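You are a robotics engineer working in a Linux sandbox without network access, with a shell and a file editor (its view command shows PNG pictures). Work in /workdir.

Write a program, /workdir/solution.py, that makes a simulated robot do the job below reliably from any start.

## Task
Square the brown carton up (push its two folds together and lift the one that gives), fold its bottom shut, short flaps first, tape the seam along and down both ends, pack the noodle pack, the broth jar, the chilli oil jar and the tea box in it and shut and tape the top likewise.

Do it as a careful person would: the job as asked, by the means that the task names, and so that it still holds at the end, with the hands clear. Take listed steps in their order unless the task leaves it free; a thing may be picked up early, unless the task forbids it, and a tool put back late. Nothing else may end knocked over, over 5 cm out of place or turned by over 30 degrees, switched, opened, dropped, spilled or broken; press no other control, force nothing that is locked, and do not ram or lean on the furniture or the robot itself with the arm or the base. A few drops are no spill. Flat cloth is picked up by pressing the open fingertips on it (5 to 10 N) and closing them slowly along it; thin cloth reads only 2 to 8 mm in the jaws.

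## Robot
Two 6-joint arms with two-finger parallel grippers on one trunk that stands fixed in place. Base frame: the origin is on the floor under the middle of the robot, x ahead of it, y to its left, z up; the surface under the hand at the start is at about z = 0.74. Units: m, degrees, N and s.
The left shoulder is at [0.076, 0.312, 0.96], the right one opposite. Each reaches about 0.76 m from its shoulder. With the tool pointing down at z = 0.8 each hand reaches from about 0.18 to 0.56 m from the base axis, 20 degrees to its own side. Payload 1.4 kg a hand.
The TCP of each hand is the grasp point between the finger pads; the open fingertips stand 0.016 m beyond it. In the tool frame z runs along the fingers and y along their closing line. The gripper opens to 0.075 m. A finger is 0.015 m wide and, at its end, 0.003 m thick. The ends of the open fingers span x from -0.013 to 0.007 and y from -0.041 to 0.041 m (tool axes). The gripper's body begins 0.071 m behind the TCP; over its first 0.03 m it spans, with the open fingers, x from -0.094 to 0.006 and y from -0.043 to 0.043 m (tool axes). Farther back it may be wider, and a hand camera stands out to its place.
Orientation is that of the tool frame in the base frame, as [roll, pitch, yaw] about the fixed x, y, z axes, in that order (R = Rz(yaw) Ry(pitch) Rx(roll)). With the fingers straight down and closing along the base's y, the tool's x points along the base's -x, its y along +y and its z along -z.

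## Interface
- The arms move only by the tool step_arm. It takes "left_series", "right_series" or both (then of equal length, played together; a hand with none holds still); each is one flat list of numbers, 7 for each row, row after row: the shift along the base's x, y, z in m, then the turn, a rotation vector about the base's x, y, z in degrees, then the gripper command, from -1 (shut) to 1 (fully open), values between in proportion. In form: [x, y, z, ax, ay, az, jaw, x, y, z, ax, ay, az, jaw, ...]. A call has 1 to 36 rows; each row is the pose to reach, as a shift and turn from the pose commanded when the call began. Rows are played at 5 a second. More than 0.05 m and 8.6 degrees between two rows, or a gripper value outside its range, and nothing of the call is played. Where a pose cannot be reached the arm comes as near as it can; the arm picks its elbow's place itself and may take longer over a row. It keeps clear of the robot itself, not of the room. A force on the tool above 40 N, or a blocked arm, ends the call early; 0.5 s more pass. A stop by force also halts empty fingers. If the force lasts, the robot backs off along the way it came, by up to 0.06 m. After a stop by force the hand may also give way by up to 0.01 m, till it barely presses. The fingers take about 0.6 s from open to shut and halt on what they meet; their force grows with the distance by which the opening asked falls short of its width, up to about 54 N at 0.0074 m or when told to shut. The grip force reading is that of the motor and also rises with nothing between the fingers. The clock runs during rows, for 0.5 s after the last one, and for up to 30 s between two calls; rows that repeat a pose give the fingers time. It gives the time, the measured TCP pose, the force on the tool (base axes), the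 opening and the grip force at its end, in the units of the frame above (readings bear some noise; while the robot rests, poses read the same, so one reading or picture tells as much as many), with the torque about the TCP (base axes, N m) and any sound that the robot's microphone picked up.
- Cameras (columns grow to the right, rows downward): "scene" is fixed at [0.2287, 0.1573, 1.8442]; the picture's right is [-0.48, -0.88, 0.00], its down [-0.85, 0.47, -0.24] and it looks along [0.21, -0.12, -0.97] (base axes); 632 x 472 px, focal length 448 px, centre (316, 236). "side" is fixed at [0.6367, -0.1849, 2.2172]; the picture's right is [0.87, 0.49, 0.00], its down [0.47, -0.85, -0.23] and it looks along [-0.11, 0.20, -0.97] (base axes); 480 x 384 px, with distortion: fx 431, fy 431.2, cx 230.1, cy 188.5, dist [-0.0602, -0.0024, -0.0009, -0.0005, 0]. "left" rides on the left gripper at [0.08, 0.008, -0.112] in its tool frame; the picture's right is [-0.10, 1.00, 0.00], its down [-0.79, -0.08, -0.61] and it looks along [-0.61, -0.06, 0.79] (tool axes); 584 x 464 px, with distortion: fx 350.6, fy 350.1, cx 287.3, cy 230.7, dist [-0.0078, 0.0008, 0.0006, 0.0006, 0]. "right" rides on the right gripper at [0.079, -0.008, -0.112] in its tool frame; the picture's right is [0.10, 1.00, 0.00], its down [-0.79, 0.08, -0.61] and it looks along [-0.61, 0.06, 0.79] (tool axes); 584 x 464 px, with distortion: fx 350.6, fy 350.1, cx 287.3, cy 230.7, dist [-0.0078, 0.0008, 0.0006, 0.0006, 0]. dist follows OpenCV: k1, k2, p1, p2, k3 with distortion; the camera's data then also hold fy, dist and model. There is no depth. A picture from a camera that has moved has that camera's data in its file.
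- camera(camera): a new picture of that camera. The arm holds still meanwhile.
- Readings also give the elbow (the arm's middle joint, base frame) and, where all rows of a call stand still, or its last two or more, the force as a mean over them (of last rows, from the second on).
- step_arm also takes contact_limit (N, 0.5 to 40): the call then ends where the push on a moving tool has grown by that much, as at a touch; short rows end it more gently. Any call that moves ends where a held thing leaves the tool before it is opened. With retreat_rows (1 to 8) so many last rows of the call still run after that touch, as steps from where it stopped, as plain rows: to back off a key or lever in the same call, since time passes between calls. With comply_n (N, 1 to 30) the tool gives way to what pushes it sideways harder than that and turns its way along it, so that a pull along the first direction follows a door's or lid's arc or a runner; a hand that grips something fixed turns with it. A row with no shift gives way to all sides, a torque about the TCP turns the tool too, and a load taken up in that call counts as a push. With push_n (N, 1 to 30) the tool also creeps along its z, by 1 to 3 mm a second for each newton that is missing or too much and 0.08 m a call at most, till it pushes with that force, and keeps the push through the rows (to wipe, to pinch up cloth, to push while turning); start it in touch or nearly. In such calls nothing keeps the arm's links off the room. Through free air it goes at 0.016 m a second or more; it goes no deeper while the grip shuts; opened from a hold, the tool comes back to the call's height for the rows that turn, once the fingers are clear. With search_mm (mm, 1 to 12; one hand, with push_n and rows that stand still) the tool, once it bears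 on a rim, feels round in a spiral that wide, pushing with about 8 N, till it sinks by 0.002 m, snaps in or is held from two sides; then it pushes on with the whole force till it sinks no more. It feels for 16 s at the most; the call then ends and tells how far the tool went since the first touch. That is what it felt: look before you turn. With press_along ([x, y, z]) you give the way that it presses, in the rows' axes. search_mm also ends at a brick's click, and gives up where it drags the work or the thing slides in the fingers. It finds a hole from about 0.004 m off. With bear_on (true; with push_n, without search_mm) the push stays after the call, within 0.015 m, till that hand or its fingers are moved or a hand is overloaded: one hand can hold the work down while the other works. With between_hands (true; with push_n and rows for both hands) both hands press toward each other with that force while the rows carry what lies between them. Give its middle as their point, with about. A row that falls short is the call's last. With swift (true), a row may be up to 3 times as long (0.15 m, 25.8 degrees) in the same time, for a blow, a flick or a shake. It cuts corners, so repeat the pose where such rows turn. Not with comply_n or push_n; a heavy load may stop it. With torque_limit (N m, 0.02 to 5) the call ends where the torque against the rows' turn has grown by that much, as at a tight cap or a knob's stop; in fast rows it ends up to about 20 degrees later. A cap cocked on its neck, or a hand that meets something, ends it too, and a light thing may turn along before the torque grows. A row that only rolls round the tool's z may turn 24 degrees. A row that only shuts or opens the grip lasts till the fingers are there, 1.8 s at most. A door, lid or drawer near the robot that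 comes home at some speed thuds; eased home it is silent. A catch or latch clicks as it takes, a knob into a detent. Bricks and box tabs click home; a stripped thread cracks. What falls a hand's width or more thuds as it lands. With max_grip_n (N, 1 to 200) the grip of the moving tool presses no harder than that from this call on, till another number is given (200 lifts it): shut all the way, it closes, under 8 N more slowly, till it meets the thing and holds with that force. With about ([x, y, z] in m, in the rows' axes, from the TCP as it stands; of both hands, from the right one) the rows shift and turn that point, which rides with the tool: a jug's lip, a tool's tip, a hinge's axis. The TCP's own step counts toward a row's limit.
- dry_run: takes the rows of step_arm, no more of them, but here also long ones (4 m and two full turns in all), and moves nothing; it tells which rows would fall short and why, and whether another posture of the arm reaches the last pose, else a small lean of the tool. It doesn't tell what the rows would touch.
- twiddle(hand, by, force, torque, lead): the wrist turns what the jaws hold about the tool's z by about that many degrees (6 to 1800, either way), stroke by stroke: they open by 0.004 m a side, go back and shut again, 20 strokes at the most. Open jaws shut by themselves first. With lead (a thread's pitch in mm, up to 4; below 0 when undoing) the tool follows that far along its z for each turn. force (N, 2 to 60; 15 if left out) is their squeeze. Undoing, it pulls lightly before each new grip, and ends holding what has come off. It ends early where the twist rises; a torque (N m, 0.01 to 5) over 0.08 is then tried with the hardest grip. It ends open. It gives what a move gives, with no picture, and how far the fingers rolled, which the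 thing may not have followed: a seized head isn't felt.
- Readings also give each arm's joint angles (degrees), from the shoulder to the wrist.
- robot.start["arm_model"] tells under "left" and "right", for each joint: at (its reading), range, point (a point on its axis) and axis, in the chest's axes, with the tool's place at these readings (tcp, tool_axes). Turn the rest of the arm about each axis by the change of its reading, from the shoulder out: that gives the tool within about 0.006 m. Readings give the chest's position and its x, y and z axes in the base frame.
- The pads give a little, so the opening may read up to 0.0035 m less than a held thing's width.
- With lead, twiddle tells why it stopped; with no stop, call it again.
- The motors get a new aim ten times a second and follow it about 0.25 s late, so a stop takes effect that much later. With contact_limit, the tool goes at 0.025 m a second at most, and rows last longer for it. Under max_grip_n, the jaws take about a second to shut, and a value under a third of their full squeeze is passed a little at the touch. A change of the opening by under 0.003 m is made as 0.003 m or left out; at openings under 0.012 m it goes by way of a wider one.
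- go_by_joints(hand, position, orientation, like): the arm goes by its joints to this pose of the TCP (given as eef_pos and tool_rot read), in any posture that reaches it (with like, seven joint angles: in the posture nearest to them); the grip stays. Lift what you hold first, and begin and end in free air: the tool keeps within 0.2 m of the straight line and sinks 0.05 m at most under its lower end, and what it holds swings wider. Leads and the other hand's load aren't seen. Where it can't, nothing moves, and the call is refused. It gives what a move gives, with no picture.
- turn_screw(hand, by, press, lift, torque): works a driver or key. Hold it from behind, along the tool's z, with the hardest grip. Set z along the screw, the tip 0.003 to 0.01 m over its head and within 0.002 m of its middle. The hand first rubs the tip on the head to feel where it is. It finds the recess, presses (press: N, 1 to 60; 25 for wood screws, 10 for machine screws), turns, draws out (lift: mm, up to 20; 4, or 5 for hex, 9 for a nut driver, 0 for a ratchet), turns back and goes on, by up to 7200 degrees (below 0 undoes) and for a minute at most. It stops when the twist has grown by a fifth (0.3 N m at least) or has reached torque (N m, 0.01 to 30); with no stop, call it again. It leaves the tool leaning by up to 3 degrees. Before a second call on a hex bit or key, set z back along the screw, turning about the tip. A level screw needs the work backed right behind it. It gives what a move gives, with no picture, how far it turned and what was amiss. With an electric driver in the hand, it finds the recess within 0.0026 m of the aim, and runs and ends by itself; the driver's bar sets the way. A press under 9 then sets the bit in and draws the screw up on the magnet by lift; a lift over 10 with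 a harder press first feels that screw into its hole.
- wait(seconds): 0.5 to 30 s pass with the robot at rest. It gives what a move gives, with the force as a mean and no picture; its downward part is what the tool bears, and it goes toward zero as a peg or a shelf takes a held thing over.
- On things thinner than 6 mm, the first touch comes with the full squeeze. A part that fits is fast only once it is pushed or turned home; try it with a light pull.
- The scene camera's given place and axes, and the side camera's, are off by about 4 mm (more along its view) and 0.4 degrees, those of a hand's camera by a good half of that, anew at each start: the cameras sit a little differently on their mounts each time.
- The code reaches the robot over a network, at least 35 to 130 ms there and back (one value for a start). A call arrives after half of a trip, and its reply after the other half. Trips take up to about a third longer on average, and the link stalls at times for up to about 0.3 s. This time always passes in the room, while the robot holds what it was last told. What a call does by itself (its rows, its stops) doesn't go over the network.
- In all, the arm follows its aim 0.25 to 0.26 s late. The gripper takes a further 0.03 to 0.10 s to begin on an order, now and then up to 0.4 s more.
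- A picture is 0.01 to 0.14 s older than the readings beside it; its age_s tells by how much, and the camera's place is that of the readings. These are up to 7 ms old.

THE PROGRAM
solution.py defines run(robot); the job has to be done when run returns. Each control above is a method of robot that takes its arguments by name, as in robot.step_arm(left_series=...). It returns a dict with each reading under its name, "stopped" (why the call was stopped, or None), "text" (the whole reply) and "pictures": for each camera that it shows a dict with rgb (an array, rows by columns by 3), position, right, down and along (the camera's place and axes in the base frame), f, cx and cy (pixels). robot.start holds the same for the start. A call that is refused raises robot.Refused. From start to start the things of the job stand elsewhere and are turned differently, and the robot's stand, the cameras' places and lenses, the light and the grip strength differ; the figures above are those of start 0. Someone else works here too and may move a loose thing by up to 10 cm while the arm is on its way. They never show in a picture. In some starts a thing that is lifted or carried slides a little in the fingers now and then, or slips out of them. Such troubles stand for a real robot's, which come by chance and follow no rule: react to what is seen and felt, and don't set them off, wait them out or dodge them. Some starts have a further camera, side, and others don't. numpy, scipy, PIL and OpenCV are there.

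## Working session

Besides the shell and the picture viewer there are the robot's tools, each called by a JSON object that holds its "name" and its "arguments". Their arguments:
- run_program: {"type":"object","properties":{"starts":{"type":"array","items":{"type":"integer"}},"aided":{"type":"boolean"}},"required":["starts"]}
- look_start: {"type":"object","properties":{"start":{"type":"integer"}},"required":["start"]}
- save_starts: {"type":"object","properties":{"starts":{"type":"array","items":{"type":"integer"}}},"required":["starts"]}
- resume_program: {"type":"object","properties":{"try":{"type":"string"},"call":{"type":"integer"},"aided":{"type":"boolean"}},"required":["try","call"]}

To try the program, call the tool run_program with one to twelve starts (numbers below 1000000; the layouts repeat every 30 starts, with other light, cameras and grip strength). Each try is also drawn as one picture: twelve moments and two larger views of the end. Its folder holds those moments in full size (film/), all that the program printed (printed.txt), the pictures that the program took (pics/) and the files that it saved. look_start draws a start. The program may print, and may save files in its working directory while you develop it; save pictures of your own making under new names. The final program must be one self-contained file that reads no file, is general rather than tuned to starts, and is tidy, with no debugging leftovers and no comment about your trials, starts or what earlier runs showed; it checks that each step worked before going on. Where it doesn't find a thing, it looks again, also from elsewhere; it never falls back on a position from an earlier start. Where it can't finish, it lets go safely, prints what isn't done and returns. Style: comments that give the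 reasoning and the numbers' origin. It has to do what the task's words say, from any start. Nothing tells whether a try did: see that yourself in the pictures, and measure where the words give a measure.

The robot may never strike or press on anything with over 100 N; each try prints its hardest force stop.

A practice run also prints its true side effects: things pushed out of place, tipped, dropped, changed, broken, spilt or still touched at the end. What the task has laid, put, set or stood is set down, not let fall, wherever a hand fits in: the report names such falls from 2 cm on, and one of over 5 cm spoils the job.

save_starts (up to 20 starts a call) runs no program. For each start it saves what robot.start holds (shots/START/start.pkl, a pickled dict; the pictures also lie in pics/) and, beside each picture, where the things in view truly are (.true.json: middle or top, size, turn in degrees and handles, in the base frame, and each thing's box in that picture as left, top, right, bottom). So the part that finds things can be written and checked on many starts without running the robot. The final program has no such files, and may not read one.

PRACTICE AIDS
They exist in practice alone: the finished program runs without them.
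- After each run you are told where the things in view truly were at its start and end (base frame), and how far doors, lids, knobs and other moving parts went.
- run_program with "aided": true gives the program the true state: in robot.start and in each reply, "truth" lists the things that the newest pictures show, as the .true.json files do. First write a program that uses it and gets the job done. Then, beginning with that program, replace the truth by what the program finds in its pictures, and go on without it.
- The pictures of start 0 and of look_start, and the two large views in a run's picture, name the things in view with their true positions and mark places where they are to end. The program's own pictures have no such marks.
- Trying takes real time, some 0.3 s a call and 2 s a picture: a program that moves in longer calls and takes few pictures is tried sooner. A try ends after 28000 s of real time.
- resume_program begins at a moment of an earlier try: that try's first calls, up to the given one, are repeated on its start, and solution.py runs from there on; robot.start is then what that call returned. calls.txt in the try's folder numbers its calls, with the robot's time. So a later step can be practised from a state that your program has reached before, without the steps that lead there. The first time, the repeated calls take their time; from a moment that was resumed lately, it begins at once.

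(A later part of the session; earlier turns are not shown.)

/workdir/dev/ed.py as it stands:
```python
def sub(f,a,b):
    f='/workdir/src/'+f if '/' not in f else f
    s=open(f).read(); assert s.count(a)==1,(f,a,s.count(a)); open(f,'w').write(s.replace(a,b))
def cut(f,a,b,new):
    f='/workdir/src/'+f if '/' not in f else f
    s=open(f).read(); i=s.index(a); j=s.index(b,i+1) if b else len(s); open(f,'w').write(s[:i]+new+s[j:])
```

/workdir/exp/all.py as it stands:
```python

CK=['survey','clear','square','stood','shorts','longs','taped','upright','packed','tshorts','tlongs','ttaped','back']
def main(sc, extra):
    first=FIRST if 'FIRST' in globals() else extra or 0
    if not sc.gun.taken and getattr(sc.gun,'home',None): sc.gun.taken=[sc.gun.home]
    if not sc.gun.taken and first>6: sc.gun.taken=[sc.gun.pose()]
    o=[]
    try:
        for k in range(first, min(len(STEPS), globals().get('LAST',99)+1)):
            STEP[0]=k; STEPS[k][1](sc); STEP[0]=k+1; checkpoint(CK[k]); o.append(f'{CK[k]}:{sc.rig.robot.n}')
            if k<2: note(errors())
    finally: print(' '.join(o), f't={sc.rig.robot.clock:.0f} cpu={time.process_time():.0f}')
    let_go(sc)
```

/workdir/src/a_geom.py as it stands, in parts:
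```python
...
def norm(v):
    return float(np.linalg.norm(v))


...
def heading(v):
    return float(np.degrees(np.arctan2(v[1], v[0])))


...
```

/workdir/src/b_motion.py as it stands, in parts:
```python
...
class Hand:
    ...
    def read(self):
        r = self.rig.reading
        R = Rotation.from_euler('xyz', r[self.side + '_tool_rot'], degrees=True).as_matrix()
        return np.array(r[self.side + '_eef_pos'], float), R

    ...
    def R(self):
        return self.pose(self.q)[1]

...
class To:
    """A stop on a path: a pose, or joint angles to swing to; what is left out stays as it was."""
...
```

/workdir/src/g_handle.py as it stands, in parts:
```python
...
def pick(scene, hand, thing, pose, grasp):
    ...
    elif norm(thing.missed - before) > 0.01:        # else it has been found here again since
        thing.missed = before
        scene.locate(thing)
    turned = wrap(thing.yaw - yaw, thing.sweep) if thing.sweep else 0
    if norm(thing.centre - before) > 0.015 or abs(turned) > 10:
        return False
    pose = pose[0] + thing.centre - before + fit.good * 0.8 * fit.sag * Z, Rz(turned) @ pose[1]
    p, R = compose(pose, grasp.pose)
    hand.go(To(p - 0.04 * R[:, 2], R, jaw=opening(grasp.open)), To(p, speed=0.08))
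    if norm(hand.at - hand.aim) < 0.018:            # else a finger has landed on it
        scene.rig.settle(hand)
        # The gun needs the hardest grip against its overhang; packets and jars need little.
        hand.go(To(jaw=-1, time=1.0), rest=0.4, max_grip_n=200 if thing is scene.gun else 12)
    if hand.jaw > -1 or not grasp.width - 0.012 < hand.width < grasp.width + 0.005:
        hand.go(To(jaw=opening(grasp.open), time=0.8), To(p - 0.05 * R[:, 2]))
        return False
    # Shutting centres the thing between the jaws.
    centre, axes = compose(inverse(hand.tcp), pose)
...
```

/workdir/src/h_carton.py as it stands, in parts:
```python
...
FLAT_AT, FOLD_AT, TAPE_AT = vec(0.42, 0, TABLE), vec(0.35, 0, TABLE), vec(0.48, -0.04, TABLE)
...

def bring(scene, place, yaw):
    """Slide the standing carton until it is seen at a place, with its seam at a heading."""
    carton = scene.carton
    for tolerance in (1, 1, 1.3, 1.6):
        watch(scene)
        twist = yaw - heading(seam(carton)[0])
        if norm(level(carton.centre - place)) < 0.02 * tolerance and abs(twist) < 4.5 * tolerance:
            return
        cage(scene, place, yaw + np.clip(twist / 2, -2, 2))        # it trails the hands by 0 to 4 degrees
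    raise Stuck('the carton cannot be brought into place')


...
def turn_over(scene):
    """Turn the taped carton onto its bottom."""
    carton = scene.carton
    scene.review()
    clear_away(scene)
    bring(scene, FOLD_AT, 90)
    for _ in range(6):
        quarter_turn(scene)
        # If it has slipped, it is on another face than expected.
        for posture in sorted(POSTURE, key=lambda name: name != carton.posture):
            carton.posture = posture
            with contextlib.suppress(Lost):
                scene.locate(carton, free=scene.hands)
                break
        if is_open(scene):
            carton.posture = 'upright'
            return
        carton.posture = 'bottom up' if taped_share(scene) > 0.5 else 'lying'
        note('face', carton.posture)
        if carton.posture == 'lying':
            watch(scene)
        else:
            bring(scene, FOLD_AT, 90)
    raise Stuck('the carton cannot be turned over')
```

```bash
cd /workdir && head -24 runs/088_start133/notes.txt | cut -c1-200; cat /tmp/t6b.txt | grep -c . ; grep "STUCK\|NOPICK" /tmp/t6b.txt; grep "^20\|^13" /tmp/t6b.txt
```

```text
(506) upright [350, -9, -86, 90, 90, 90, 90, 90, 0, 0, 0, 0] shear 87 in [0.353, -0.01, 0.748] -85.0 lb=90 sup 0.59 n190 d[0.9 1.1 0.3 0. ]
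(512) upright [349, -6, -86, 90, 90, 90, 90, 90, 0, 0, 0, 0] shear 87 in [0.353, -0.01, 0.748] -85.0 bb=90 lb=90 rb=93 sup 0.54 n212 d[0.9 1.  0.3 0. ]
(524) upright [349, -7, -86, 90, 90, 90, 90, 90, 0, 0, 0, 0] shear 87 in [0.353, -0.01, 0.748] -85.0 bb=90 lb=90 rb=93 sup 0.60 n237 d[0.9 1.  0.3 0. ]
  (525) STOP stopped in row 5 (right hand): the held thing left the tool; the commanded pose is now the measured one
(537) upright [350, -8, -86, 90, 90, 90, 90, 90, 0, 0, 0, 0] shear 87 in [0.353, -0.01, 0.748] -85.0 bb=90 lb=90 sup 0.57 n185 d[0.9 1.  0.3 0. ]
(554) upright [350, -9, -86, 90, 90, 90, 90, 90, 0, 0, 0, 0] shear 87 in [0.353, -0.01, 0.748] -85.0 bb=90 fb=90 sup 0.58 n185 d[0.9 1.1 0.3 0. ]
(560) upright [350, -8, -86, 90, 90, 90, 90, 90, 0, 0, 0, 0] shear 87 in [0.353, -0.01, 0.748] -85.0 bb=90 fb=90 rb=93 sup 0.59 n229 d[0.9 1.  0.3 0. ]
(575) upright [350, -11, -85, 90, 90, 90, 90, 90, 0, 0, 0, 0] shear 87 in [0.353, -0.01, 0.748] -85.0 bb=90 fb=90 rb=93 sup 0.60 n263 d[0.9 1.  0.3 0. ]
(588) upright [358, 6, -94, 90, 90, 90, 90, 90, 0, 0, 0, 0] shear 87 in [0.362, 0.002, 0.748] -94.0 fb=90 lb=90 rb=90 sup 0.50 n176 d[1.2 0.3 0.2 0. ]
  (597) STOP stopped in row 4 (right hand): the held thing left the tool; the commanded pose is now the measured one
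(599) upright [358, 3, -95, 90, 90, 90, 90, 90, 0, 0, 0, 0] shear 87 in [0.362, 0.002, 0.748] -94.0 bb=90 fb=90 sup 0.53 n161 d[0.9 1.1 0.3 0. ]
(610) upright [359, 1, -95, 90, 90, 90, 90, 90, 0, 0, 0, 0] shear 87 in [0.362, 0.002, 0.748] -94.0 bb=90 fb=90 lb=90 sup 0.51 n138 d[0.9 1.2 0.5 0. ]
(625) upright [358, -11, -91, 90, 90, 90, 90, 90, 0, 0, 0, 0] shear 87 in [0.361, -0.012, 0.748] -90.0 lb=90 sup 0.58 n185 d[0.9 1.1 0.3 0. ]
(634) upright [357, -10, -91, 90, 90, 90, 90, 90, 0, 0, 0, 0] shear 87 in [0.361, -0.012, 0.748] -90.0 bb=90 fb=90 sup 0.53 n158 d[0.9 1.1 0.3 0. ]
moved [-0.782 -0.551  0.   ] (638) upright [357, -10, -90, 90, 90, 90, 90, 90, 0, 0, 0, 0] shear 87 in [0.361, -0.012, 0.748] -90.0 bb=90 fb=90 rb=90
chilli oil jar [-1.  1. -2.] 0.0433  87 in [0.361, -0.012, 0.748] -90.0 bb=90 fb=90 rb=90 e[ 6. -1. -1.] tilt 1
chilli oil jar [ 0. -1. -4.] 0.0433  87 in [0.361, -0.012, 0.748] -90.0 bb=90 fb=90 rb=90 e[ 6. -1. -2.] tilt 1
chilli oil jar [ 0. -1.  1.] 0.0433  87 in [0.361, -0.012, 0.748] -90.0 bb=90 fb=90 rb=90 e[ 6. -1. -1.] tilt 0
chilli oil jar [-1. -0. -1.] 0.0433  87 in [0.361, -0.012, 0.748] -90.0 bb=90 fb=90 rb=90 e[ 7. -1.  0.] tilt 1
chilli oil jar [-1.  1. -1.] 0.0433  87 in [0.361, -0.012, 0.748] -90.0 bb=90 fb=90 rb=90 e[ 8. -2. -1.] tilt 1
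chilli oil jar [-2. -1. -0.] 0.0433  87 in [0.361, -0.012, 0.748] -90.0 bb=90 fb=90 lb=90 rb=90 e[ 7. -2.  0.] tilt 1
chilli oil jar [-1. -0. -0.] 0.0433  87 in [0.361, -0.012, 0.748] -90.0 bb=90 fb=90 lb=90 rb=90 e[ 7. -3. -1.] tilt 1
released [-6. -5. -9.] 0.0533  87 in [0.361, -0.012, 0.748] -90.0 bb=90 fb=90 lb=90 rb=90
sight scene 0.8
31
13 sides [-0.55  0.55] gun [ 597. -405.    7.] |no t15 300,440 |br t0 300,-440 |ch t52 380,-440 /te t30 320,280 4s
20 sides [-0.58  0.55] gun [ 600. -450.    0.] |no t15 300,440 |ch t0 300,-460 |br t30 380,-460 /te t15 320,280 5s
```

```bash
cd /workdir && python3 - <<'EOF'
exec(open('/workdir/dev/ed.py').read())
sub('h_carton.py', """def bring(scene, place, yaw):
    \"\"\"Slide the standing carton until it is seen at a place, with its seam at a heading.\"\"\"
    carton = scene.carton
    for tolerance in (1, 1, 1.3, 1.6):""", """def bring(scene, place, yaw, leeway=1):
    \"\"\"Slide the standing carton until it is seen at a place, with its seam at a heading.\"\"\"
    carton = scene.carton
    for tolerance in (leeway, 1, 1.3, 1.6):""")
sub('k_pack.py', "                bring(scene, FOLD_AT, 90)\n", "                bring(scene, FOLD_AT, 90, 1 if thing is scene.goods[0] else 1.6)    # part full, it is best left alone\n")
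sub('g_handle.py', "To(p, speed=0.08))\n    if norm(hand.at", "To(p - 0.02 * R[:, 2], speed=0.08), To(p, speed=0.04))\n    if norm(hand.at")
EOF
./mk all.py
```

```text
(no output)
```

{"name": "run_program", "arguments": {"starts": [150,151,152,153,154,155,156,157,158,159,160,161], "aided": true}}

```text
start 150: the program ran to its end; ended at 1195 s after 650 calls; force stops 0; side effects: none; picture: runs/090_start150/film.png
truly, at the start (base frame, m): brown carton middle [0.494, 0.032, 0.742], turned -79.0 degrees; noodle pack middle [0.526, 0.315, 0.761], turned 98.0 degrees; brown carton inside top [0.455, 0.024, 0.813], turned -79.0 degrees; broth jar middle [0.611, -0.252, 0.773], turned -84.0 degrees; chilli oil jar middle [0.682, -0.185, 0.769], turned -12.0 degrees; tea box middle [0.739, 0.296, 0.77], turned -172.0 degrees; red tape gun middle [0.588, -0.437, 0.769], turned -8.0 degrees; brown carton right bottom flap middle [0.453, -0.16, 0.744], turned to -0.0 degrees (shut 90.0, open 0.0); brown carton back bottom flap middle [0.441, -0.121, 0.751], turned to 0.0 degrees (shut 90.0, open 0.0)
truly, at the end (base frame, m): brown carton middle [0.525, 0.022, 0.787], turned -31.0 degrees; brown carton back wall middle [0.446, -0.098, 0.787], turned to 87.7 degrees (shut 90.0, open 0.0); brown carton back top flap middle [0.464, -0.067, 0.833], turned to 90.3 degrees (shut 90.0, open 0.0); red tape gun middle [0.593, -0.436, 0.769], turned -9.0 degrees; brown carton right top flap middle [0.551, -0.076, 0.829], turned to 90.0 degrees (shut 90.0, open 0.0); brown carton left wall middle [0.389, 0.02, 0.787], turned to 92.3 degrees (shut 90.0, open 0.0); brown carton left top flap middle [0.419, 0.0, 0.829], turned to 90.0 degrees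 (shut 90.0, open 0.0)
truly, parts that move: brown carton right bottom flap turns from 90 (shut) to 0 (open) degrees: -0 at the start, -0.1 to 163.3 on the way, 89.7 at the end; brown carton back bottom flap turns from 90 (shut) to 0 (open) degrees: 0 at the start, -16.6 to 90.9 on the way, 90 at the end; brown carton left bottom flap turns from 90 (shut) to 0 (open) degrees: 0 at the start, 0 to 163 on the way, 89.7 at the end; brown carton front bottom flap turns from 90 (shut) to 0 (open) degrees: 0 at the start, 0 to 90.6 on the way, 90 at the end; brown carton left wall turns from 90 (shut) to 0 (open) degrees: 2 at the start, 2 to 135 on the way, 92.3 at the end; brown carton left top flap turns from 90 (shut) to 0 (open) degrees: 0 at the start, 0 to 105.8 on the way, 90 at the end; brown carton front top flap turns from 90 (shut) to 0 (open) degrees: 0 at the start, 0 to 90.4 on the way, 90.3 at the end; brown carton back wall turns from 90 (shut) to 0 (open) degrees: 178 at the start, 45 to 178 on the way, 87.7 at the end
survey:45 clear:71 square:102 stood:110 shorts:138 longs:184 taped:259 upright:323 packed:475 tshorts:491 tlongs:545 ttaped:620 back:648 t=1190 cpu=45
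slack 445l:2

start 151: the program ran to its end; ended at 1380 s after 725 calls; force stops 0; side effects: none; picture: runs/090_start151/film.png
truly, at the start (base frame, m): brown carton middle [0.444, 0.194, 0.742], turned 22.0 degrees; noodle pack middle [0.727, 0.392, 0.761], turned 137.0 degrees; brown carton inside top [0.459, 0.157, 0.813], turned 22.0 degrees; broth jar middle [0.602, -0.006, 0.773], turned -91.0 degrees; chilli oil jar middle [0.483, -0.045, 0.769], turned -54.0 degrees; tea box middle [0.422, 0.391, 0.77], turned 138.0 degrees; brown carton left top flap middle [0.378, 0.25, 0.748], turned to 0.0 degrees (shut 90.0, open 0.0); brown carton front top flap middle [0.413, 0.269, 0.742], turned to 0.0 degrees (shut 90.0, open 0.0); brown carton left wall middle [0.407, 0.179, 0.748], turned to 2.0 degrees (shut 90.0, open 0.0); red tape gun middle [0.438, -0.26, 0.769], turned 15.0 degrees; brown carton left bottom flap middle [0.436, 0.107, 0.748], turned to 0.0 degrees (shut 90.0, open 0.0); brown carton front bottom flap middle [0.475, 0.118, 0.742], turned to 0.0 degrees (shut 90.0, open 0.0); brown carton back top flap middle [0.543, 0.322, 0.751], turned to 0.0 degrees (shut 90.0, open 0.0); brown carton back wall middle [0.574, 0.246, 0.751], turned to 178.0 degrees (shut 90.0, open 0.0); brown carton back bottom flap middle [0.604, 0.171, 0.751], turned to 0.0 degrees (shut 90.0, open 0.0)
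truly, at the end (base frame, m): brown carton middle [0.514, 0.023, 0.787], turned -32.0 degrees; red tape gun middle [0.445, -0.255, 0.769], turned 17.0 degrees; brown carton back wall middle [0.432, -0.095, 0.787], turned to 87.6 degrees (shut 90.0, open 0.0); brown carton back top flap middle [0.451, -0.065, 0.833], turned to 90.3 degrees (shut 90.0, open 0.0); brown carton right top flap middle [0.538, -0.075, 0.829], turned to 90.0 degrees (shut 90.0, open 0.0)
truly, parts that move: brown carton left top flap turns from 90 (shut) to 0 (open) degrees: 0 at the start, 0 to 106.6 on the way, 90 at the end; brown carton front top flap turns from 90 (shut) to 0 (open) degrees: 0 at the start, -0.2 to 90.3 on the way, 90.3 at the end; brown carton left wall turns from 90 (shut) to 0 (open) degrees: 2 at the start, 2 to 135 on the way, 92.4 at the end; brown carton left bottom flap turns from 90 (shut) to 0 (open) degrees: 0 at the start, 0 to 162.8 on the way, 89.8 at the end; brown carton front bottom flap turns from 90 (shut) to 0 (open) degrees: 0 at the start, 0 to 90.6 on the way, 90 at the end; brown carton back top flap turns from 90 (shut) to 0 (open) degrees: 0 at the start, -0.3 to 90.3 on the way, 90.3 at the end; brown carton back wall turns from 90 (shut) to 0 (open) degrees: 178 at the start, 45 to 178 on the way, 87.6 at the end; brown carton back bottom flap turns from 90 (shut) to 0 (open) degrees: 0 at the start, -13.5 to 91 on the way, 90 at the end
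survey:49 clear:100 square:157 stood:165 shorts:186 longs:258 taped:323 upright:376 packed:562 tshorts:578 tlongs:630 ttaped:701 back:723 t=1375 cpu=51
slack 390l:-1

start 152: the program ran to its end; ended at 1260 s after 668 calls; force stops 0; side effects: none; picture: runs/090_start152/film.png
truly, at the start (base frame, m): noodle pack middle [0.349, 0.302, 0.761], turned -29.0 degrees; brown carton inside top [0.525, 0.131, 0.813], turned -168.0 degrees; broth jar middle [0.391, -0.212, 0.773], turned 45.0 degrees; chilli oil jar middle [0.572, -0.156, 0.769], turned 159.0 degrees; tea box middle [0.475, 0.293, 0.77], turned -59.0 degrees; brown carton back bottom flap middle [0.379, 0.144, 0.751], turned to 0.0 degrees (shut 90.0, open 0.0); brown carton right bottom flap middle [0.341, 0.132, 0.744], turned to -0.0 degrees (shut 90.0, open 0.0); brown carton right top flap middle [0.372, -0.019, 0.744], turned to -0.0 degrees (shut 90.0, open 0.0); brown carton right wall middle [0.356, 0.056, 0.744], turned to 2.0 degrees (shut 90.0, open 0.0); brown carton back top flap middle [0.412, -0.015, 0.751], turned to 0.0 degrees (shut 90.0, open 0.0); brown carton back wall middle [0.396, 0.064, 0.751], turned to 178.0 degrees (shut 90.0, open 0.0); brown carton front bottom flap middle [0.516, 0.172, 0.742], turned to 0.0 degrees (shut 90.0, open 0.0); brown carton left bottom flap middle [0.556, 0.177, 0.748], turned to 0.0 degrees (shut 90.0, open 0.0); brown carton left wall middle [0.572, 0.101, 0.748], turned to 2.0 degrees (shut 90.0, open 0.0); brown carton front top flap middle [0.549, 0.013, 0.742], turned to 0.0 degrees (shut 90.0, open 0.0); brown carton left top flap middle [0.588, 0.025, 0.748], turned to 0.0 degrees (shut 90.0, open 0.0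)
truly, at the end (base frame, m): brown carton middle [0.52, 0.024, 0.787], turned -32.0 degrees; brown carton back wall middle [0.45, -0.101, 0.787], turned to 92.7 degrees (shut 90.0, open 0.0); brown carton back top flap middle [0.469, -0.071, 0.833], turned to 90.3 degrees (shut 90.0, open 0.0); brown carton right top flap middle [0.549, -0.08, 0.829], turned to 90.0 degrees (shut 90.0, open 0.0); brown carton left top flap middle [0.421, 0.003, 0.829], turned to 90.0 degrees (shut 90.0, open 0.0)
truly, parts that move: brown carton back bottom flap turns from 90 (shut) to 0 (open) degrees: 0 at the start, -15.4 to 90.9 on the way, 90 at the end; brown carton right bottom flap turns from 90 (shut) to 0 (open) degrees: -0 at the start, -0.1 to 163.2 on the way, 89.7 at the end; brown carton right top flap turns from 90 (shut) to 0 (open) degrees: -0 at the start, -0.1 to 105.1 on the way, 90 at the end; brown carton right wall turns from 90 (shut) to 0 (open) degrees: 2 at the start, 2 to 135 on the way, 87.3 at the end; brown carton back top flap turns from 90 (shut) to 0 (open) degrees: 0 at the start, -1.2 to 90.3 on the way, 90.3 at the end; brown carton back wall turns from 90 (shut) to 0 (open) degrees: 178 at the start, 45 to 178 on the way, 92.7 at the end; brown carton front bottom flap turns from 90 (shut) to 0 (open) degrees: 0 at the start, -0.1 to 90.6 on the way, 90 at the end; brown carton left bottom flap turns from 90 (shut) to 0 (open) degrees: 0 at the start, 0 to 161.3 on the way, 89.7 at the end
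survey:46 clear:97 square:141 stood:149 shorts:181 longs:229 taped:319 upright:375 packed:512 tshorts:529 tlongs:581 ttaped:646 back:666 t=1256 cpu=51

start 153: the program ran to its end; ended at 1933 s after 1065 calls; force stops 0; side effects: none; picture: runs/090_start153/film.png
truly, at the start (base frame, m): brown carton middle [0.527, 0.05, 0.742], turned -95.0 degrees; noodle pack middle [0.467, 0.253, 0.761], turned -17.0 degrees; brown carton inside top [0.488, 0.054, 0.813], turned -95.0 degrees; broth jar middle [0.461, -0.228, 0.773], turned 58.0 degrees; chilli oil jar middle [0.689, -0.001, 0.769], turned 162.0 degrees; tea box middle [0.668, 0.295, 0.77], turned -159.0 degrees; brown carton back bottom flap middle [0.435, -0.083, 0.751], turned to 0.0 degrees (shut 90.0, open 0.0); brown carton left bottom flap middle [0.453, 0.097, 0.748], turned to 0.0 degrees (shut 90.0, open 0.0); brown carton back wall middle [0.516, -0.089, 0.751], turned to 178.0 degrees (shut 90.0, open 0.0); brown carton right wall middle [0.513, -0.129, 0.744], turned to 2.0 degrees (shut 90.0, open 0.0); brown carton front bottom flap middle [0.446, 0.057, 0.742], turned to 0.0 degrees (shut 90.0, open 0.0); brown carton left wall middle [0.53, 0.09, 0.748], turned to 2.0 degrees (shut 90.0, open 0.0); brown carton back top flap middle [0.597, -0.095, 0.751], turned to 0.0 degrees (shut 90.0, open 0.0); brown carton right top flap middle [0.59, -0.135, 0.744], turned to -0.0 degrees (shut 90.0, open 0.0); brown carton left top flap middle [0.607, 0.084, 0.748], turned to 0.0 degrees (shut 90.0, open 0.0); brown carton front top flap middle [0.608, 0.044, 0.742], turned to 0.0 degrees (shut 90.0, open 0.0)
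truly, at the end (base frame, m): brown carton middle [0.527, 0.02, 0.787], turned -34.0 degrees; red tape gun middle [0.331, -0.35, 0.769], turned -105.0 degrees; brown carton back wall middle [0.451, -0.102, 0.787], turned to 92.6 degrees (shut 90.0, open 0.0); brown carton back top flap middle [0.471, -0.072, 0.833], turned to 90.3 degrees (shut 90.0, open 0.0); brown carton right top flap middle [0.551, -0.085, 0.829], turned to 90.0 degrees (shut 90.0, open 0.0); brown carton left top flap middle [0.427, 0.003, 0.829], turned to 90.0 degrees (shut 90.0, open 0.0); brown carton right wall middle [0.581, -0.104, 0.787], turned to 87.4 degrees (shut 90.0, open 0.0); brown carton left wall middle [0.397, 0.022, 0.787], turned to 87.4 degrees (shut 90.0, open 0.0); brown carton left bottom flap middle [0.427, 0.003, 0.745], turned to 89.7 degrees (shut 90.0, open 0.0); brown carton front top flap middle [0.507, -0.009, 0.833], turned to 90.3 degrees (shut 90.0, open 0.0); brown carton front bottom flap middle [0.507, -0.009, 0.742], turned to 90.0 degrees (shut 90.0, open 0.0)
truly, parts that move: brown carton back bottom flap turns from 90 (shut) to 0 (open) degrees: 0 at the start, -14.8 to 91 on the way, 90 at the end; brown carton left bottom flap turns from 90 (shut) to 0 (open) degrees: 0 at the start, 0 to 162.9 on the way, 89.7 at the end; brown carton back wall turns from 90 (shut) to 0 (open) degrees: 178 at the start, 45 to 178 on the way, 92.6 at the end; brown carton right wall turns from 90 (shut) to 0 (open) degrees: 2 at the start, 2 to 135 on the way, 87.4 at the end; brown carton front bottom flap turns from 90 (shut) to 0 (open) degrees: 0 at the start, 0 to 91 on the way, 90 at the end; brown carton left wall turns from 90 (shut) to 0 (open) degrees: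 2 at the start, 2 to 135 on the way, 87.4 at the end; brown carton back top flap turns from 90 (shut) to 0 (open) degrees: 0 at the start, -3.1 to 90.3 on the way, 90.3 at the end; brown carton right top flap turns from 90 (shut) to 0 (open) degrees: -0 at the start, -0 to 104.6 on the way, 90 at the end
survey:48 clear:75 square:102 stood:110 shorts:140 longs:223 taped:353 upright:425 packed:629 tshorts:650 tlongs:711 t=1932 cpu=67
(1065) Stuck('the tape gun cannot be handled') tape:2593 retrying:1775
slack 587l:2

start 154: the program ran to its end; ended at 1334 s after 737 calls; force stops 0; side effects: none; picture: runs/090_start154/film.png
truly, at the start (base frame, m): brown carton middle [0.502, 0.085, 0.742], turned -97.0 degrees; noodle pack middle [0.478, 0.441, 0.761], turned 172.0 degrees; brown carton inside top [0.463, 0.09, 0.813], turned -97.0 degrees; broth jar middle [0.468, -0.204, 0.773], turned -142.0 degrees; chilli oil jar middle [0.624, -0.189, 0.769], turned -163.0 degrees; tea box middle [0.655, 0.252, 0.77], turned -87.0 degrees; brown carton left bottom flap middle [0.43, 0.135, 0.748], turned to 0.0 degrees (shut 90.0, open 0.0); brown carton front bottom flap middle [0.421, 0.096, 0.742], turned to 0.0 degrees (shut 90.0, open 0.0); brown carton left wall middle [0.507, 0.125, 0.748], turned to 2.0 degrees (shut 90.0, open 0.0); brown carton back bottom flap middle [0.403, -0.043, 0.751], turned to 0.0 degrees (shut 90.0, open 0.0); brown carton left top flap middle [0.584, 0.115, 0.748], turned to 0.0 degrees (shut 90.0, open 0.0); red tape gun middle [0.525, -0.368, 0.769], turned -14.0 degrees; brown carton front top flap middle [0.583, 0.075, 0.742], turned to 0.0 degrees (shut 90.0, open 0.0); brown carton back wall middle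 [0.484, -0.053, 0.751], turned to 178.0 degrees (shut 90.0, open 0.0); brown carton right bottom flap middle [0.402, -0.083, 0.744], turned to -0.0 degrees (shut 90.0, open 0.0); brown carton right wall middle [0.479, -0.093, 0.744], turned to 2.0 degrees (shut 90.0, open 0.0)
truly, at the end (base frame, m): brown carton middle [0.513, 0.025, 0.787], turned -30.0 degrees; red tape gun middle [0.52, -0.365, 0.769], turned -13.0 degrees; brown carton back wall middle [0.438, -0.097, 0.787], turned to 88.7 degrees (shut 90.0, open 0.0); brown carton back top flap middle [0.456, -0.066, 0.833], turned to 90.3 degrees (shut 90.0, open 0.0)
truly, parts that move: brown carton left bottom flap turns from 90 (shut) to 0 (open) degrees: 0 at the start, 0 to 163.6 on the way, 89.8 at the end; brown carton front bottom flap turns from 90 (shut) to 0 (open) degrees: 0 at the start, 0 to 90.8 on the way, 90 at the end; brown carton left wall turns from 90 (shut) to 0 (open) degrees: 2 at the start, 2 to 135 on the way, 91.3 at the end; brown carton back bottom flap turns from 90 (shut) to 0 (open) degrees: 0 at the start, -15.9 to 91 on the way, 90 at the end; brown carton left top flap turns from 90 (shut) to 0 (open) degrees: 0 at the start, 0 to 106.7 on the way, 90 at the end; brown carton front top flap turns from 90 (shut) to 0 (open) degrees: 0 at the start, 0 to 90.4 on the way, 90.3 at the end; brown carton back wall turns from 90 (shut) to 0 (open) degrees: 178 at the start, 45 to 178 on the way, 88.7 at the end; brown carton right bottom flap turns from 90 (shut) to 0 (open) degrees: -0 at the start, -0.1 to 163.8 on the way, 89.7 at the end
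survey:47 clear:88 square:140 stood:148 shorts:177 longs:226 taped:288 upright:343 packed:578 tshorts:595 tlongs:644 ttaped:714 back:735 t=1330 cpu=67
slack 443r:-2

start 155: the program ran to its end; ended at 1223 s after 666 calls; force stops 0; side effects: none; picture: runs/090_start155/film.png
truly, at the start (base frame, m): brown carton middle [0.54, 0.168, 0.742], turned -99.0 degrees; noodle pack middle [0.491, 0.386, 0.761], turned 1.0 degrees; brown carton inside top [0.501, 0.174, 0.813], turned -99.0 degrees; broth jar middle [0.595, -0.118, 0.773], turned -20.0 degrees; chilli oil jar middle [0.684, -0.182, 0.769], turned 87.0 degrees; tea box middle [0.641, 0.407, 0.77], turned -4.0 degrees; brown carton left bottom flap middle [0.47, 0.22, 0.748], turned to 0.0 degrees (shut 90.0, open 0.0); brown carton front bottom flap middle [0.46, 0.181, 0.742], turned to 0.0 degrees (shut 90.0, open 0.0); brown carton left wall middle [0.546, 0.208, 0.748], turned to 2.0 degrees (shut 90.0, open 0.0); brown carton back bottom flap middle [0.438, 0.043, 0.751], turned to 0.0 degrees (shut 90.0, open 0.0); brown carton left top flap middle [0.623, 0.196, 0.748], turned to 0.0 degrees (shut 90.0, open 0.0); brown carton front top flap middle [0.62, 0.156, 0.742], turned to 0.0 degrees (shut 90.0, open 0.0); brown carton right bottom flap middle [0.436, 0.002, 0.744], turned to -0.0 degrees (shut 90.0, open 0.0); brown carton back wall middle [0.519, 0.03, 0.751], turned to 178.0 degrees (shut 90.0, open 0.0); brown carton right wall middle [0.512, -0.01, 0.744], turned to 2.0 degrees (shut 90.0, open 0.0); red tape gun middle [0.66, -0.327, 0.769], turned -13.0 degrees
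truly, at the end (base frame, m): brown carton middle [0.519, 0.019, 0.787], turned -30.0 degrees; brown carton back wall middle [0.443, -0.103, 0.787], turned to 87.9 degrees (shut 90.0, open 0.0); brown carton back top flap middle [0.461, -0.072, 0.833], turned to 90.3 degrees (shut 90.0, open 0.0); brown carton right top flap middle [0.548, -0.078, 0.829], turned to 90.0 degrees (shut 90.0, open 0.0); brown carton left top flap middle [0.414, -0.005, 0.829], turned to 90.0 degrees (shut 90.0, open 0.0)
truly, parts that move: brown carton left bottom flap turns from 90 (shut) to 0 (open) degrees: 0 at the start, 0 to 162.9 on the way, 89.8 at the end; brown carton front bottom flap turns from 90 (shut) to 0 (open) degrees: 0 at the start, 0 to 90.7 on the way, 90 at the end; brown carton left wall turns from 90 (shut) to 0 (open) degrees: 2 at the start, 2 to 135 on the way, 92.1 at the end; brown carton back bottom flap turns from 90 (shut) to 0 (open) degrees: 0 at the start, -15.4 to 90.9 on the way, 90 at the end; brown carton left top flap turns from 90 (shut) to 0 (open) degrees: 0 at the start, 0 to 106.7 on the way, 90 at the end; brown carton front top flap turns from 90 (shut) to 0 (open) degrees: 0 at the start, 0 to 90.4 on the way, 90.3 at the end; brown carton right bottom flap turns from 90 (shut) to 0 (open) degrees: -0 at the start, -0.1 to 163.6 on the way, 89.7 at the end; brown carton back wall turns from 90 (shut) to 0 (open) degrees: 178 at the start, 45 to 178 on the way, 87.9 at the end
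survey:46 clear:96 square:125 stood:133 shorts:164 longs:208 taped:272 upright:329 packed:500 tshorts:516 tlongs:566 ttaped:636 back:664 t=1219 cpu=50

start 156: the program ran to its end; ended at 1350 s after 746 calls; force stops 0; side effects: none; picture: runs/090_start156/film.png
truly, at the start (base frame, m): brown carton middle [0.503, -0.028, 0.742], turned -93.0 degrees; noodle pack middle [0.414, 0.196, 0.761], turned -125.0 degrees; brown carton inside top [0.464, -0.026, 0.813], turned -93.0 degrees; broth jar middle [0.307, -0.221, 0.773], turned 61.0 degrees; chilli oil jar middle [0.522, -0.364, 0.769], turned 19.0 degrees; tea box middle [0.549, 0.252, 0.77], turned -24.0 degrees; brown carton back bottom flap middle [0.415, -0.163, 0.751], turned to 0.0 degrees (shut 90.0, open 0.0); brown carton right bottom flap middle [0.416, -0.203, 0.744], turned to -0.0 degrees (shut 90.0, open 0.0); brown carton front bottom flap middle [0.422, -0.023, 0.742], turned to 0.0 degrees (shut 90.0, open 0.0); brown carton back wall middle [0.496, -0.168, 0.751], turned to 178.0 degrees (shut 90.0, open 0.0); brown carton right wall middle [0.494, -0.208, 0.744], turned to 2.0 degrees (shut 90.0, open 0.0); brown carton left bottom flap middle [0.428, 0.016, 0.748], turned to 0.0 degrees (shut 90.0, open 0.0); brown carton left wall middle [0.505, 0.012, 0.748], turned to 2.0 degrees (shut 90.0, open 0.0); brown carton back top flap middle [0.577, -0.172, 0.751], turned to 0.0 degrees (shut 90.0, open 0.0); brown carton right top flap middle [0.571, -0.212, 0.744], turned to -0.0 degrees (shut 90.0, open 0.0); brown carton front top flap middle [0.585, -0.032, 0.742], turned to 0.0 degrees (shut 90.0, open 0.0)
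truly, at the end (base frame, m): brown carton middle [0.524, 0.024, 0.787], turned -31.0 degrees; red tape gun middle [0.53, -0.521, 0.769], turned 23.0 degrees; brown carton back wall middle [0.446, -0.097, 0.787], turned to 87.4 degrees (shut 90.0, open 0.0); brown carton back top flap middle [0.464, -0.066, 0.833], turned to 90.3 degrees (shut 90.0, open 0.0); brown carton right top flap middle [0.551, -0.074, 0.829], turned to 90.0 degrees (shut 90.0, open 0.0); brown carton left top flap middle [0.418, 0.001, 0.829], turned to 90.0 degrees (shut 90.0, open 0.0)
truly, parts that move: brown carton back bottom flap turns from 90 (shut) to 0 (open) degrees: 0 at the start, -16.6 to 90.9 on the way, 90 at the end; brown carton right bottom flap turns from 90 (shut) to 0 (open) degrees: -0 at the start, -0.1 to 162.6 on the way, 89.7 at the end; brown carton front bottom flap turns from 90 (shut) to 0 (open) degrees: 0 at the start, 0 to 90.6 on the way, 90 at the end; brown carton back wall turns from 90 (shut) to 0 (open) degrees: 178 at the start, 45 to 178 on the way, 87.4 at the end; brown carton right wall turns from 90 (shut) to 0 (open) degrees: 2 at the start, 2 to 96.8 on the way, 92.6 at the end; brown carton left bottom flap turns from 90 (shut) to 0 (open) degrees: 0 at the start, 0 to 162.8 on the way, 89.7 at the end; brown carton left wall turns from 90 (shut) to 0 (open) degrees: 2 at the start, 2 to 135 on the way, 92.6 at the end; brown carton back top flap turns from 90 (shut) to 0 (open) degrees: 0 at the start, -1.5 to 90.3 on the way, 90.3 at the end
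survey:46 clear:102 square:213 stood:221 shorts:252 longs:296 taped:364 upright:421 packed:553 tshorts:569 tlongs:634 ttaped:723 back:744 t=1346 cpu=49
slack 254l:2 299r:-2

start 157: the program ran to its end; ended at 1194 s after 656 calls; force stops 0; side effects: none; picture: runs/090_start157/film.png
truly, at the start (base frame, m): brown carton middle [0.437, -0.039, 0.742], turned -94.0 degrees; noodle pack middle [0.593, 0.168, 0.761], turned -123.0 degrees; brown carton inside top [0.397, -0.036, 0.813], turned -94.0 degrees; broth jar middle [0.541, -0.354, 0.773], turned 19.0 degrees; chilli oil jar middle [0.643, -0.308, 0.769], turned 47.0 degrees; tea box middle [0.391, 0.272, 0.77], turned -21.0 degrees; brown carton left bottom flap middle [0.362, 0.007, 0.748], turned to 0.0 degrees (shut 90.0, open 0.0); brown carton front bottom flap middle [0.355, -0.033, 0.742], turned to 0.0 degrees (shut 90.0, open 0.0); brown carton left wall middle [0.439, 0.001, 0.748], turned to 2.0 degrees (shut 90.0, open 0.0); brown carton back bottom flap middle [0.346, -0.172, 0.751], turned to 0.0 degrees (shut 90.0, open 0.0); brown carton right bottom flap middle [0.347, -0.213, 0.744], turned to -0.0 degrees (shut 90.0, open 0.0); brown carton left top flap middle [0.517, -0.004, 0.748], turned to 0.0 degrees (shut 90.0, open 0.0); brown carton front top flap middle [0.518, -0.044, 0.742], turned to 0.0 degrees (shut 90.0, open 0.0); brown carton right wall middle [0.424, -0.218, 0.744], turned to 2.0 degrees (shut 90.0, open 0.0); brown carton back wall middle [0.427, -0.178, 0.751], turned to 178.0 degrees (shut 90.0, open 0.0); brown carton right top flap middle [0.501, -0.224, 0.744], turned to -0.0 degrees (shut 90.0, open 0.0)
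truly, at the end (base frame, m): brown carton middle [0.525, 0.02, 0.787], turned -32.0 degrees; brown carton back wall middle [0.447, -0.1, 0.787], turned to 88.8 degrees (shut 90.0, open 0.0); brown carton back top flap middle [0.465, -0.07, 0.833], turned to 90.3 degrees (shut 90.0, open 0.0); red tape gun middle [0.601, -0.484, 0.769], turned -7.0 degrees; brown carton left wall middle [0.391, 0.019, 0.787], turned to 91.2 degrees (shut 90.0, open 0.0)
truly, parts that move: brown carton left bottom flap turns from 90 (shut) to 0 (open) degrees: 0 at the start, 0 to 163.1 on the way, 89.8 at the end; brown carton front bottom flap turns from 90 (shut) to 0 (open) degrees: 0 at the start, 0 to 90.8 on the way, 90 at the end; brown carton left wall turns from 90 (shut) to 0 (open) degrees: 2 at the start, 2 to 135 on the way, 91.2 at the end; brown carton back bottom flap turns from 90 (shut) to 0 (open) degrees: 0 at the start, -16.1 to 90.9 on the way, 90 at the end; brown carton right bottom flap turns from 90 (shut) to 0 (open) degrees: -0 at the start, -0.1 to 163.6 on the way, 89.7 at the end; brown carton left top flap turns from 90 (shut) to 0 (open) degrees: 0 at the start, 0 to 106.7 on the way, 90 at the end; brown carton front top flap turns from 90 (shut) to 0 (open) degrees: 0 at the start, 0 to 90.4 on the way, 90.3 at the end; brown carton right wall turns from 90 (shut) to 0 (open) degrees: 2 at the start, 2 to 135 on the way, 91.2 at the end
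survey:50 clear:93 square:126 stood:134 shorts:161 longs:210 taped:278 upright:338 packed:489 tshorts:505 tlongs:556 ttaped:632 back:654 t=1190 cpu=46

start 158: the program ran to its end; ended at 456 s after 261 calls; force stops 0; side effects: none; picture: runs/090_start158/film.png
truly, at the start (base frame, m): brown carton middle [0.464, -0.006, 0.742], turned -108.0 degrees; noodle pack middle [0.472, 0.235, 0.761], turned 154.0 degrees; brown carton inside top [0.426, 0.006, 0.813], turned -108.0 degrees; broth jar middle [0.714, -0.299, 0.773], turned 90.0 degrees; chilli oil jar middle [0.319, -0.308, 0.769], turned 107.0 degrees; tea box middle [0.641, 0.062, 0.77], turned -159.0 degrees; brown carton back bottom flap middle [0.343, -0.114, 0.751], turned to 0.0 degrees (shut 90.0, open 0.0); brown carton back wall middle [0.421, -0.139, 0.751], turned to 178.0 degrees (shut 90.0, open 0.0); brown carton back top flap middle [0.498, -0.164, 0.751], turned to 0.0 degrees (shut 90.0, open 0.0); brown carton left bottom flap middle [0.403, 0.056, 0.748], turned to 0.0 degrees (shut 90.0, open 0.0); brown carton front bottom flap middle [0.387, 0.019, 0.742], turned to 0.0 degrees (shut 90.0, open 0.0); brown carton left wall middle [0.476, 0.032, 0.748], turned to 2.0 degrees (shut 90.0, open 0.0); brown carton front top flap middle [0.541, -0.031, 0.742], turned to 0.0 degrees (shut 90.0, open 0.0); brown carton left top flap middle [0.55, 0.008, 0.748], turned to 0.0 degrees (shut 90.0, open 0.0)
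truly, at the end (base frame, m): brown carton middle [0.427, -0.099, 0.856], turned -28.0 degrees; noodle pack middle [0.288, 0.435, 0.761], turned -69.0 degrees; brown carton inside top [0.461, -0.036, 0.896], turned -28.0 degrees; broth jar middle [0.714, -0.299, 0.773], turned 90.0 degrees; chilli oil jar middle [0.289, -0.454, 0.769], turned 37.0 degrees; tea box middle [0.388, 0.438, 0.77], turned 0.0 degrees; brown carton front bottom flap middle [0.44, -0.074, 0.924], turned to 53.0 degrees (shut 90.0, open 0.0); brown carton front top flap middle [0.427, -0.098, 0.775], turned to 1.6 degrees (shut 90.0, open 0.0); brown carton right bottom flap middle [0.525, -0.071, 0.893], turned to 99.0 degrees (shut 90.0, open 0.0); brown carton left wall middle [0.359, 0.019, 0.856], turned to 92.4 degrees (shut 90.0, open 0.0); brown carton left bottom flap middle [0.391, 0.003, 0.893], turned to 98.7 degrees (shut 90.0, open 0.0); brown carton right wall middle [0.557, -0.086, 0.856], turned to 92.4 degrees (shut 90.0, open 0.0); brown carton back bottom flap middle [0.475, 0.006, 0.924], turned to 53.2 degrees (shut 90.0, open 0.0); brown carton back wall middle [0.489, 0.031, 0.856], turned to 87.6 degrees (shut 90.0, open 0.0)
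truly, parts that move: brown carton back bottom flap turns from 90 (shut) to 0 (open) degrees: 0 at the start, -17.7 to 90.9 on the way, 53.2 at the end; brown carton back wall turns from 90 (shut) to 0 (open) degrees: 178 at the start, 45 to 178 on the way, 87.6 at the end; brown carton back top flap turns from 90 (shut) to 0 (open) degrees: 0 at the start, 0 to 4.4 on the way, 1.9 at the end; brown carton left bottom flap turns from 90 (shut) to 0 (open) degrees: 0 at the start, 0 to 163 on the way, 98.7 at the end; brown carton front bottom flap turns from 90 (shut) to 0 (open) degrees: 0 at the start, -0.1 to 90.6 on the way, 53 at the end; brown carton left wall turns from 90 (shut) to 0 (open) degrees: 2 at the start, 2 to 135 on the way, 92.4 at the end; brown carton front top flap turns from 90 (shut) to 0 (open) degrees: 0 at the start, -0.2 to 4.5 on the way, 1.6 at the end; brown carton left top flap turns from 90 (shut) to 0 (open) degrees: 0 at the start, 0 to 1.9 on the way, 1.3 at the end
survey:45 clear:84 square:113 stood:121 shorts:151 longs:197 t=456 cpu=44
(261) Stuck('the tape gun cannot be handled') tape:2593 retrying:1775

start 159: the program ran to its end; ended at 872 s after 436 calls; force stops 0; side effects: kit broth is still touched; picture: runs/090_start159/film.png
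truly, at the start (base frame, m): noodle pack middle [0.414, 0.301, 0.761], turned -66.0 degrees; brown carton inside top [0.481, 0.079, 0.813], turned -114.0 degrees; broth jar middle [0.43, -0.247, 0.773], turned 56.0 degrees; chilli oil jar middle [0.649, -0.144, 0.769], turned 29.0 degrees; tea box middle [0.571, 0.25, 0.77], turned -2.0 degrees; brown carton right bottom flap middle [0.372, -0.07, 0.744], turned to -0.0 degrees (shut 90.0, open 0.0); brown carton back bottom flap middle [0.385, -0.032, 0.751], turned to 0.0 degrees (shut 90.0, open 0.0); brown carton back wall middle [0.46, -0.065, 0.751], turned to 178.0 degrees (shut 90.0, open 0.0); brown carton front bottom flap middle [0.443, 0.096, 0.742], turned to 0.0 degrees (shut 90.0, open 0.0); brown carton left bottom flap middle [0.463, 0.131, 0.748], turned to 0.0 degrees (shut 90.0, open 0.0); brown carton back top flap middle [0.534, -0.099, 0.751], turned to 0.0 degrees (shut 90.0, open 0.0); brown carton left wall middle [0.534, 0.099, 0.748], turned to 2.0 degrees (shut 90.0, open 0.0); brown carton front top flap middle [0.591, 0.029, 0.742], turned to 0.0 degrees (shut 90.0, open 0.0); brown carton left top flap middle [0.604, 0.067, 0.748], turned to 0.0 degrees (shut 90.0, open 0.0)
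truly, at the end (base frame, m): brown carton middle [0.369, 0.021, 0.787], turned -113.0 degrees; noodle pack middle [0.332, 0.057, 0.769], turned -117.0 degrees; brown carton inside top [0.303, 0.05, 0.748], turned -113.0 degrees; broth jar middle [0.356, -0.074, 0.922], turned 155.0 degrees; chilli oil jar middle [0.593, -0.276, 0.769], turned -11.0 degrees; tea box middle [0.399, 0.439, 0.77], turned -91.0 degrees; brown carton front top flap middle [0.369, 0.022, 0.869], turned to 1.0 degrees (shut 90.0, open 0.0); brown carton right top flap middle [0.261, -0.05, 0.865], turned to 1.5 degrees (shut 90.0, open 0.0); brown carton right wall middle [0.26, -0.051, 0.787], turned to 92.3 degrees (shut 90.0, open 0.0); brown carton back top flap middle [0.239, 0.083, 0.869], turned to 0.0 degrees (shut 90.0, open 0.0); brown carton right bottom flap middle [0.276, -0.018, 0.746], turned to 90.3 degrees (shut 90.0, open 0.0); brown carton left top flap middle [0.348, 0.154, 0.865], turned to 1.3 degrees (shut 90.0, open 0.0); brown carton front bottom flap middle [0.336, 0.035, 0.742], turned to 90.4 degrees (shut 90.0, open 0.0); brown carton back wall middle [0.239, 0.083, 0.787], turned to 87.7 degrees (shut 90.0, open 0.0); brown carton back bottom flap middle [0.272, 0.069, 0.742], turned to 90.4 degrees (shut 90.0, open 0.0); brown carton left wall middle [0.348, 0.155, 0.787], turned to 92.3 degrees (shut 90.0, open 0.0)
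truly, parts that move: brown carton right bottom flap turns from 90 (shut) to 0 (open) degrees: -0 at the start, -0 to 163.9 on the way, 90.3 at the end; brown carton back bottom flap turns from 90 (shut) to 0 (open) degrees: 0 at the start, -17.5 to 90.9 on the way, 90.4 at the end; brown carton back wall turns from 90 (shut) to 0 (open) degrees: 178 at the start, 45 to 178 on the way, 87.7 at the end; brown carton front bottom flap turns from 90 (shut) to 0 (open) degrees: 0 at the start, 0 to 90.6 on the way, 90.4 at the end; brown carton left bottom flap turns from 90 (shut) to 0 (open) degrees: 0 at the start, 0 to 162.4 on the way, 90.4 at the end; brown carton back top flap turns from 90 (shut) to 0 (open) degrees: 0 at the start, -0.6 to 2.2 on the way, 0 at the end; brown carton left wall turns from 90 (shut) to 0 (open) degrees: 2 at the start, 2 to 135 on the way, 92.3 at the end; brown carton front top flap turns from 90 (shut) to 0 (open) degrees: 0 at the start, 0 to 6.9 on the way, 1 at the end
survey:47 clear:114 square:158 stood:166 shorts:195 longs:244 taped:309 upright:370 t=872 cpu=49
(436) Stuck('the right arm does not reach [ 0.591 -0.36   0.813]') pack:2703 retrying:1765 step:2688 put_aside:1758 put_down:1747 reach:1326 _joints:2818 joints:315
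slack 197l:-1 330l:1 333l:2 337l:2 340l:2 436r:-56

start 160: the program ran to its end; ended at 1253 s after 659 calls; force stops 0; side effects: none; picture: runs/090_start160/film.png
truly, at the start (base frame, m): brown carton middle [0.45, 0.213, 0.742], turned -106.0 degrees; noodle pack middle [0.611, 0.362, 0.761], turned 163.0 degrees; brown carton inside top [0.412, 0.223, 0.813], turned -106.0 degrees; broth jar middle [0.642, -0.124, 0.773], turned -130.0 degrees; chilli oil jar middle [0.508, -0.128, 0.769], turned -75.0 degrees; tea box middle [0.655, 0.204, 0.77], turned -46.0 degrees; red tape gun middle [0.436, -0.304, 0.769], turned -19.0 degrees; brown carton left bottom flap middle [0.386, 0.272, 0.748], turned to 0.0 degrees (shut 90.0, open 0.0); brown carton front bottom flap middle [0.372, 0.235, 0.742], turned to 0.0 degrees (shut 90.0, open 0.0); brown carton back bottom flap middle [0.334, 0.1, 0.751], turned to 0.0 degrees (shut 90.0, open 0.0); brown carton left wall middle [0.461, 0.251, 0.748], turned to 2.0 degrees (shut 90.0, open 0.0); brown carton back wall middle [0.412, 0.078, 0.751], turned to 178.0 degrees (shut 90.0, open 0.0); brown carton left top flap middle [0.535, 0.23, 0.748], turned to 0.0 degrees (shut 90.0, open 0.0); brown carton front top flap middle [0.528, 0.191, 0.742], turned to 0.0 degrees (shut 90.0, open 0.0); brown carton back top flap middle [0.49, 0.056, 0.751], turned to 0.0 degrees (shut 90.0, open 0.0); brown carton right top flap middle [0.476, 0.018, 0.744], turned to -0.0 degrees (shut 90.0, open 0.0)
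truly, at the end (base frame, m): brown carton middle [0.522, 0.022, 0.787], turned -30.0 degrees; red tape gun middle [0.442, -0.305, 0.769], turned -18.0 degrees; brown carton back wall middle [0.444, -0.099, 0.787], turned to 87.6 degrees (shut 90.0, open 0.0); brown carton back top flap middle [0.462, -0.068, 0.833], turned to 90.3 degrees (shut 90.0, open 0.0); brown carton right top flap middle [0.549, -0.075, 0.829], turned to 90.0 degrees (shut 90.0, open 0.0)
truly, parts that move: brown carton left bottom flap turns from 90 (shut) to 0 (open) degrees: 0 at the start, 0 to 162.9 on the way, 89.7 at the end; brown carton front bottom flap turns from 90 (shut) to 0 (open) degrees: 0 at the start, 0 to 90.6 on the way, 90 at the end; brown carton back bottom flap turns from 90 (shut) to 0 (open) degrees: 0 at the start, -14.9 to 90.9 on the way, 90 at the end; brown carton left wall turns from 90 (shut) to 0 (open) degrees: 2 at the start, 2 to 135 on the way, 92.4 at the end; brown carton back wall turns from 90 (shut) to 0 (open) degrees: 178 at the start, 45 to 178 on the way, 87.6 at the end; brown carton left top flap turns from 90 (shut) to 0 (open) degrees: 0 at the start, 0 to 106.7 on the way, 90 at the end; brown carton front top flap turns from 90 (shut) to 0 (open) degrees: 0 at the start, 0 to 90.3 on the way, 90.3 at the end; brown carton back top flap turns from 90 (shut) to 0 (open) degrees: 0 at the start, -0.5 to 90.3 on the way, 90.3 at the end
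survey:45 clear:92 square:122 stood:130 shorts:159 longs:207 taped:269 upright:319 packed:505 tshorts:520 tlongs:571 ttaped:636 back:657 t=1248 cpu=54
slack 0l:2 472l:-2

start 161: the program ran to its end; ended at 1272 s after 699 calls; force stops 0; side effects: none; picture: runs/090_start161/film.png
truly, at the start (base frame, m): noodle pack middle [0.508, 0.181, 0.761], turned -151.0 degrees; brown carton inside top [0.473, -0.014, 0.813], turned 165.0 degrees; broth jar middle [0.702, -0.092, 0.773], turned -52.0 degrees; chilli oil jar middle [0.469, -0.247, 0.769], turned -166.0 degrees; tea box middle [0.565, 0.315, 0.77], turned 55.0 degrees; red tape gun middle [0.517, -0.434, 0.769], turned 19.0 degrees; brown carton back top flap middle [0.307, -0.095, 0.751], turned to 0.0 degrees (shut 90.0, open 0.0); brown carton front top flap middle [0.442, -0.131, 0.742], turned to 0.0 degrees (shut 90.0, open 0.0); brown carton left top flap middle [0.482, -0.137, 0.748], turned to 0.0 degrees (shut 90.0, open 0.0)
truly, at the end (base frame, m): brown carton middle [0.512, 0.023, 0.787], turned -30.0 degrees; red tape gun middle [0.353, -0.355, 0.769], turned 38.0 degrees; brown carton back wall middle [0.435, -0.099, 0.787], turned to 87.5 degrees (shut 90.0, open 0.0); brown carton back top flap middle [0.453, -0.068, 0.833], turned to 90.3 degrees (shut 90.0, open 0.0); brown carton right top flap middle [0.541, -0.074, 0.829], turned to 90.0 degrees (shut 90.0, open 0.0)
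truly, parts that move: brown carton back top flap turns from 90 (shut) to 0 (open) degrees: 0 at the start, -0.2 to 90.3 on the way, 90.3 at the end; brown carton front top flap turns from 90 (shut) to 0 (open) degrees: 0 at the start, -0.2 to 90.3 on the way, 90.3 at the end; brown carton left top flap turns from 90 (shut) to 0 (open) degrees: 0 at the start, 0 to 106.7 on the way, 90 at the end; brown carton back bottom flap turns from 90 (shut) to 0 (open) degrees: 0 at the start, -14.9 to 90.9 on the way, 90 at the end; brown carton back wall turns from 90 (shut) to 0 (open) degrees: 178 at the start, 45 to 178 on the way, 87.5 at the end; brown carton front bottom flap turns from 90 (shut) to 0 (open) degrees: 0 at the start, -0.1 to 90.6 on the way, 90 at the end; brown carton left bottom flap turns from 90 (shut) to 0 (open) degrees: 0 at the start, 0 to 162.8 on the way, 89.9 at the end; brown carton left wall turns from 90 (shut) to 0 (open) degrees: 2 at the start, 2 to 135 on the way, 92.5 at the end
  (553) STOP stopped in row 6 (left hand): the arm was blocked (hand on something outside); the commanded pose is now the m
survey:46 clear:100 square:143 stood:151 shorts:181 longs:228 taped:293 upright:353 packed:499 tshorts:515 tlongs:571 ttaped:651 t=1272 cpu=56
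(699) Stuck('the tape gun cannot be handled') put_back:2619 retrying:1775
slack 183l:2
```

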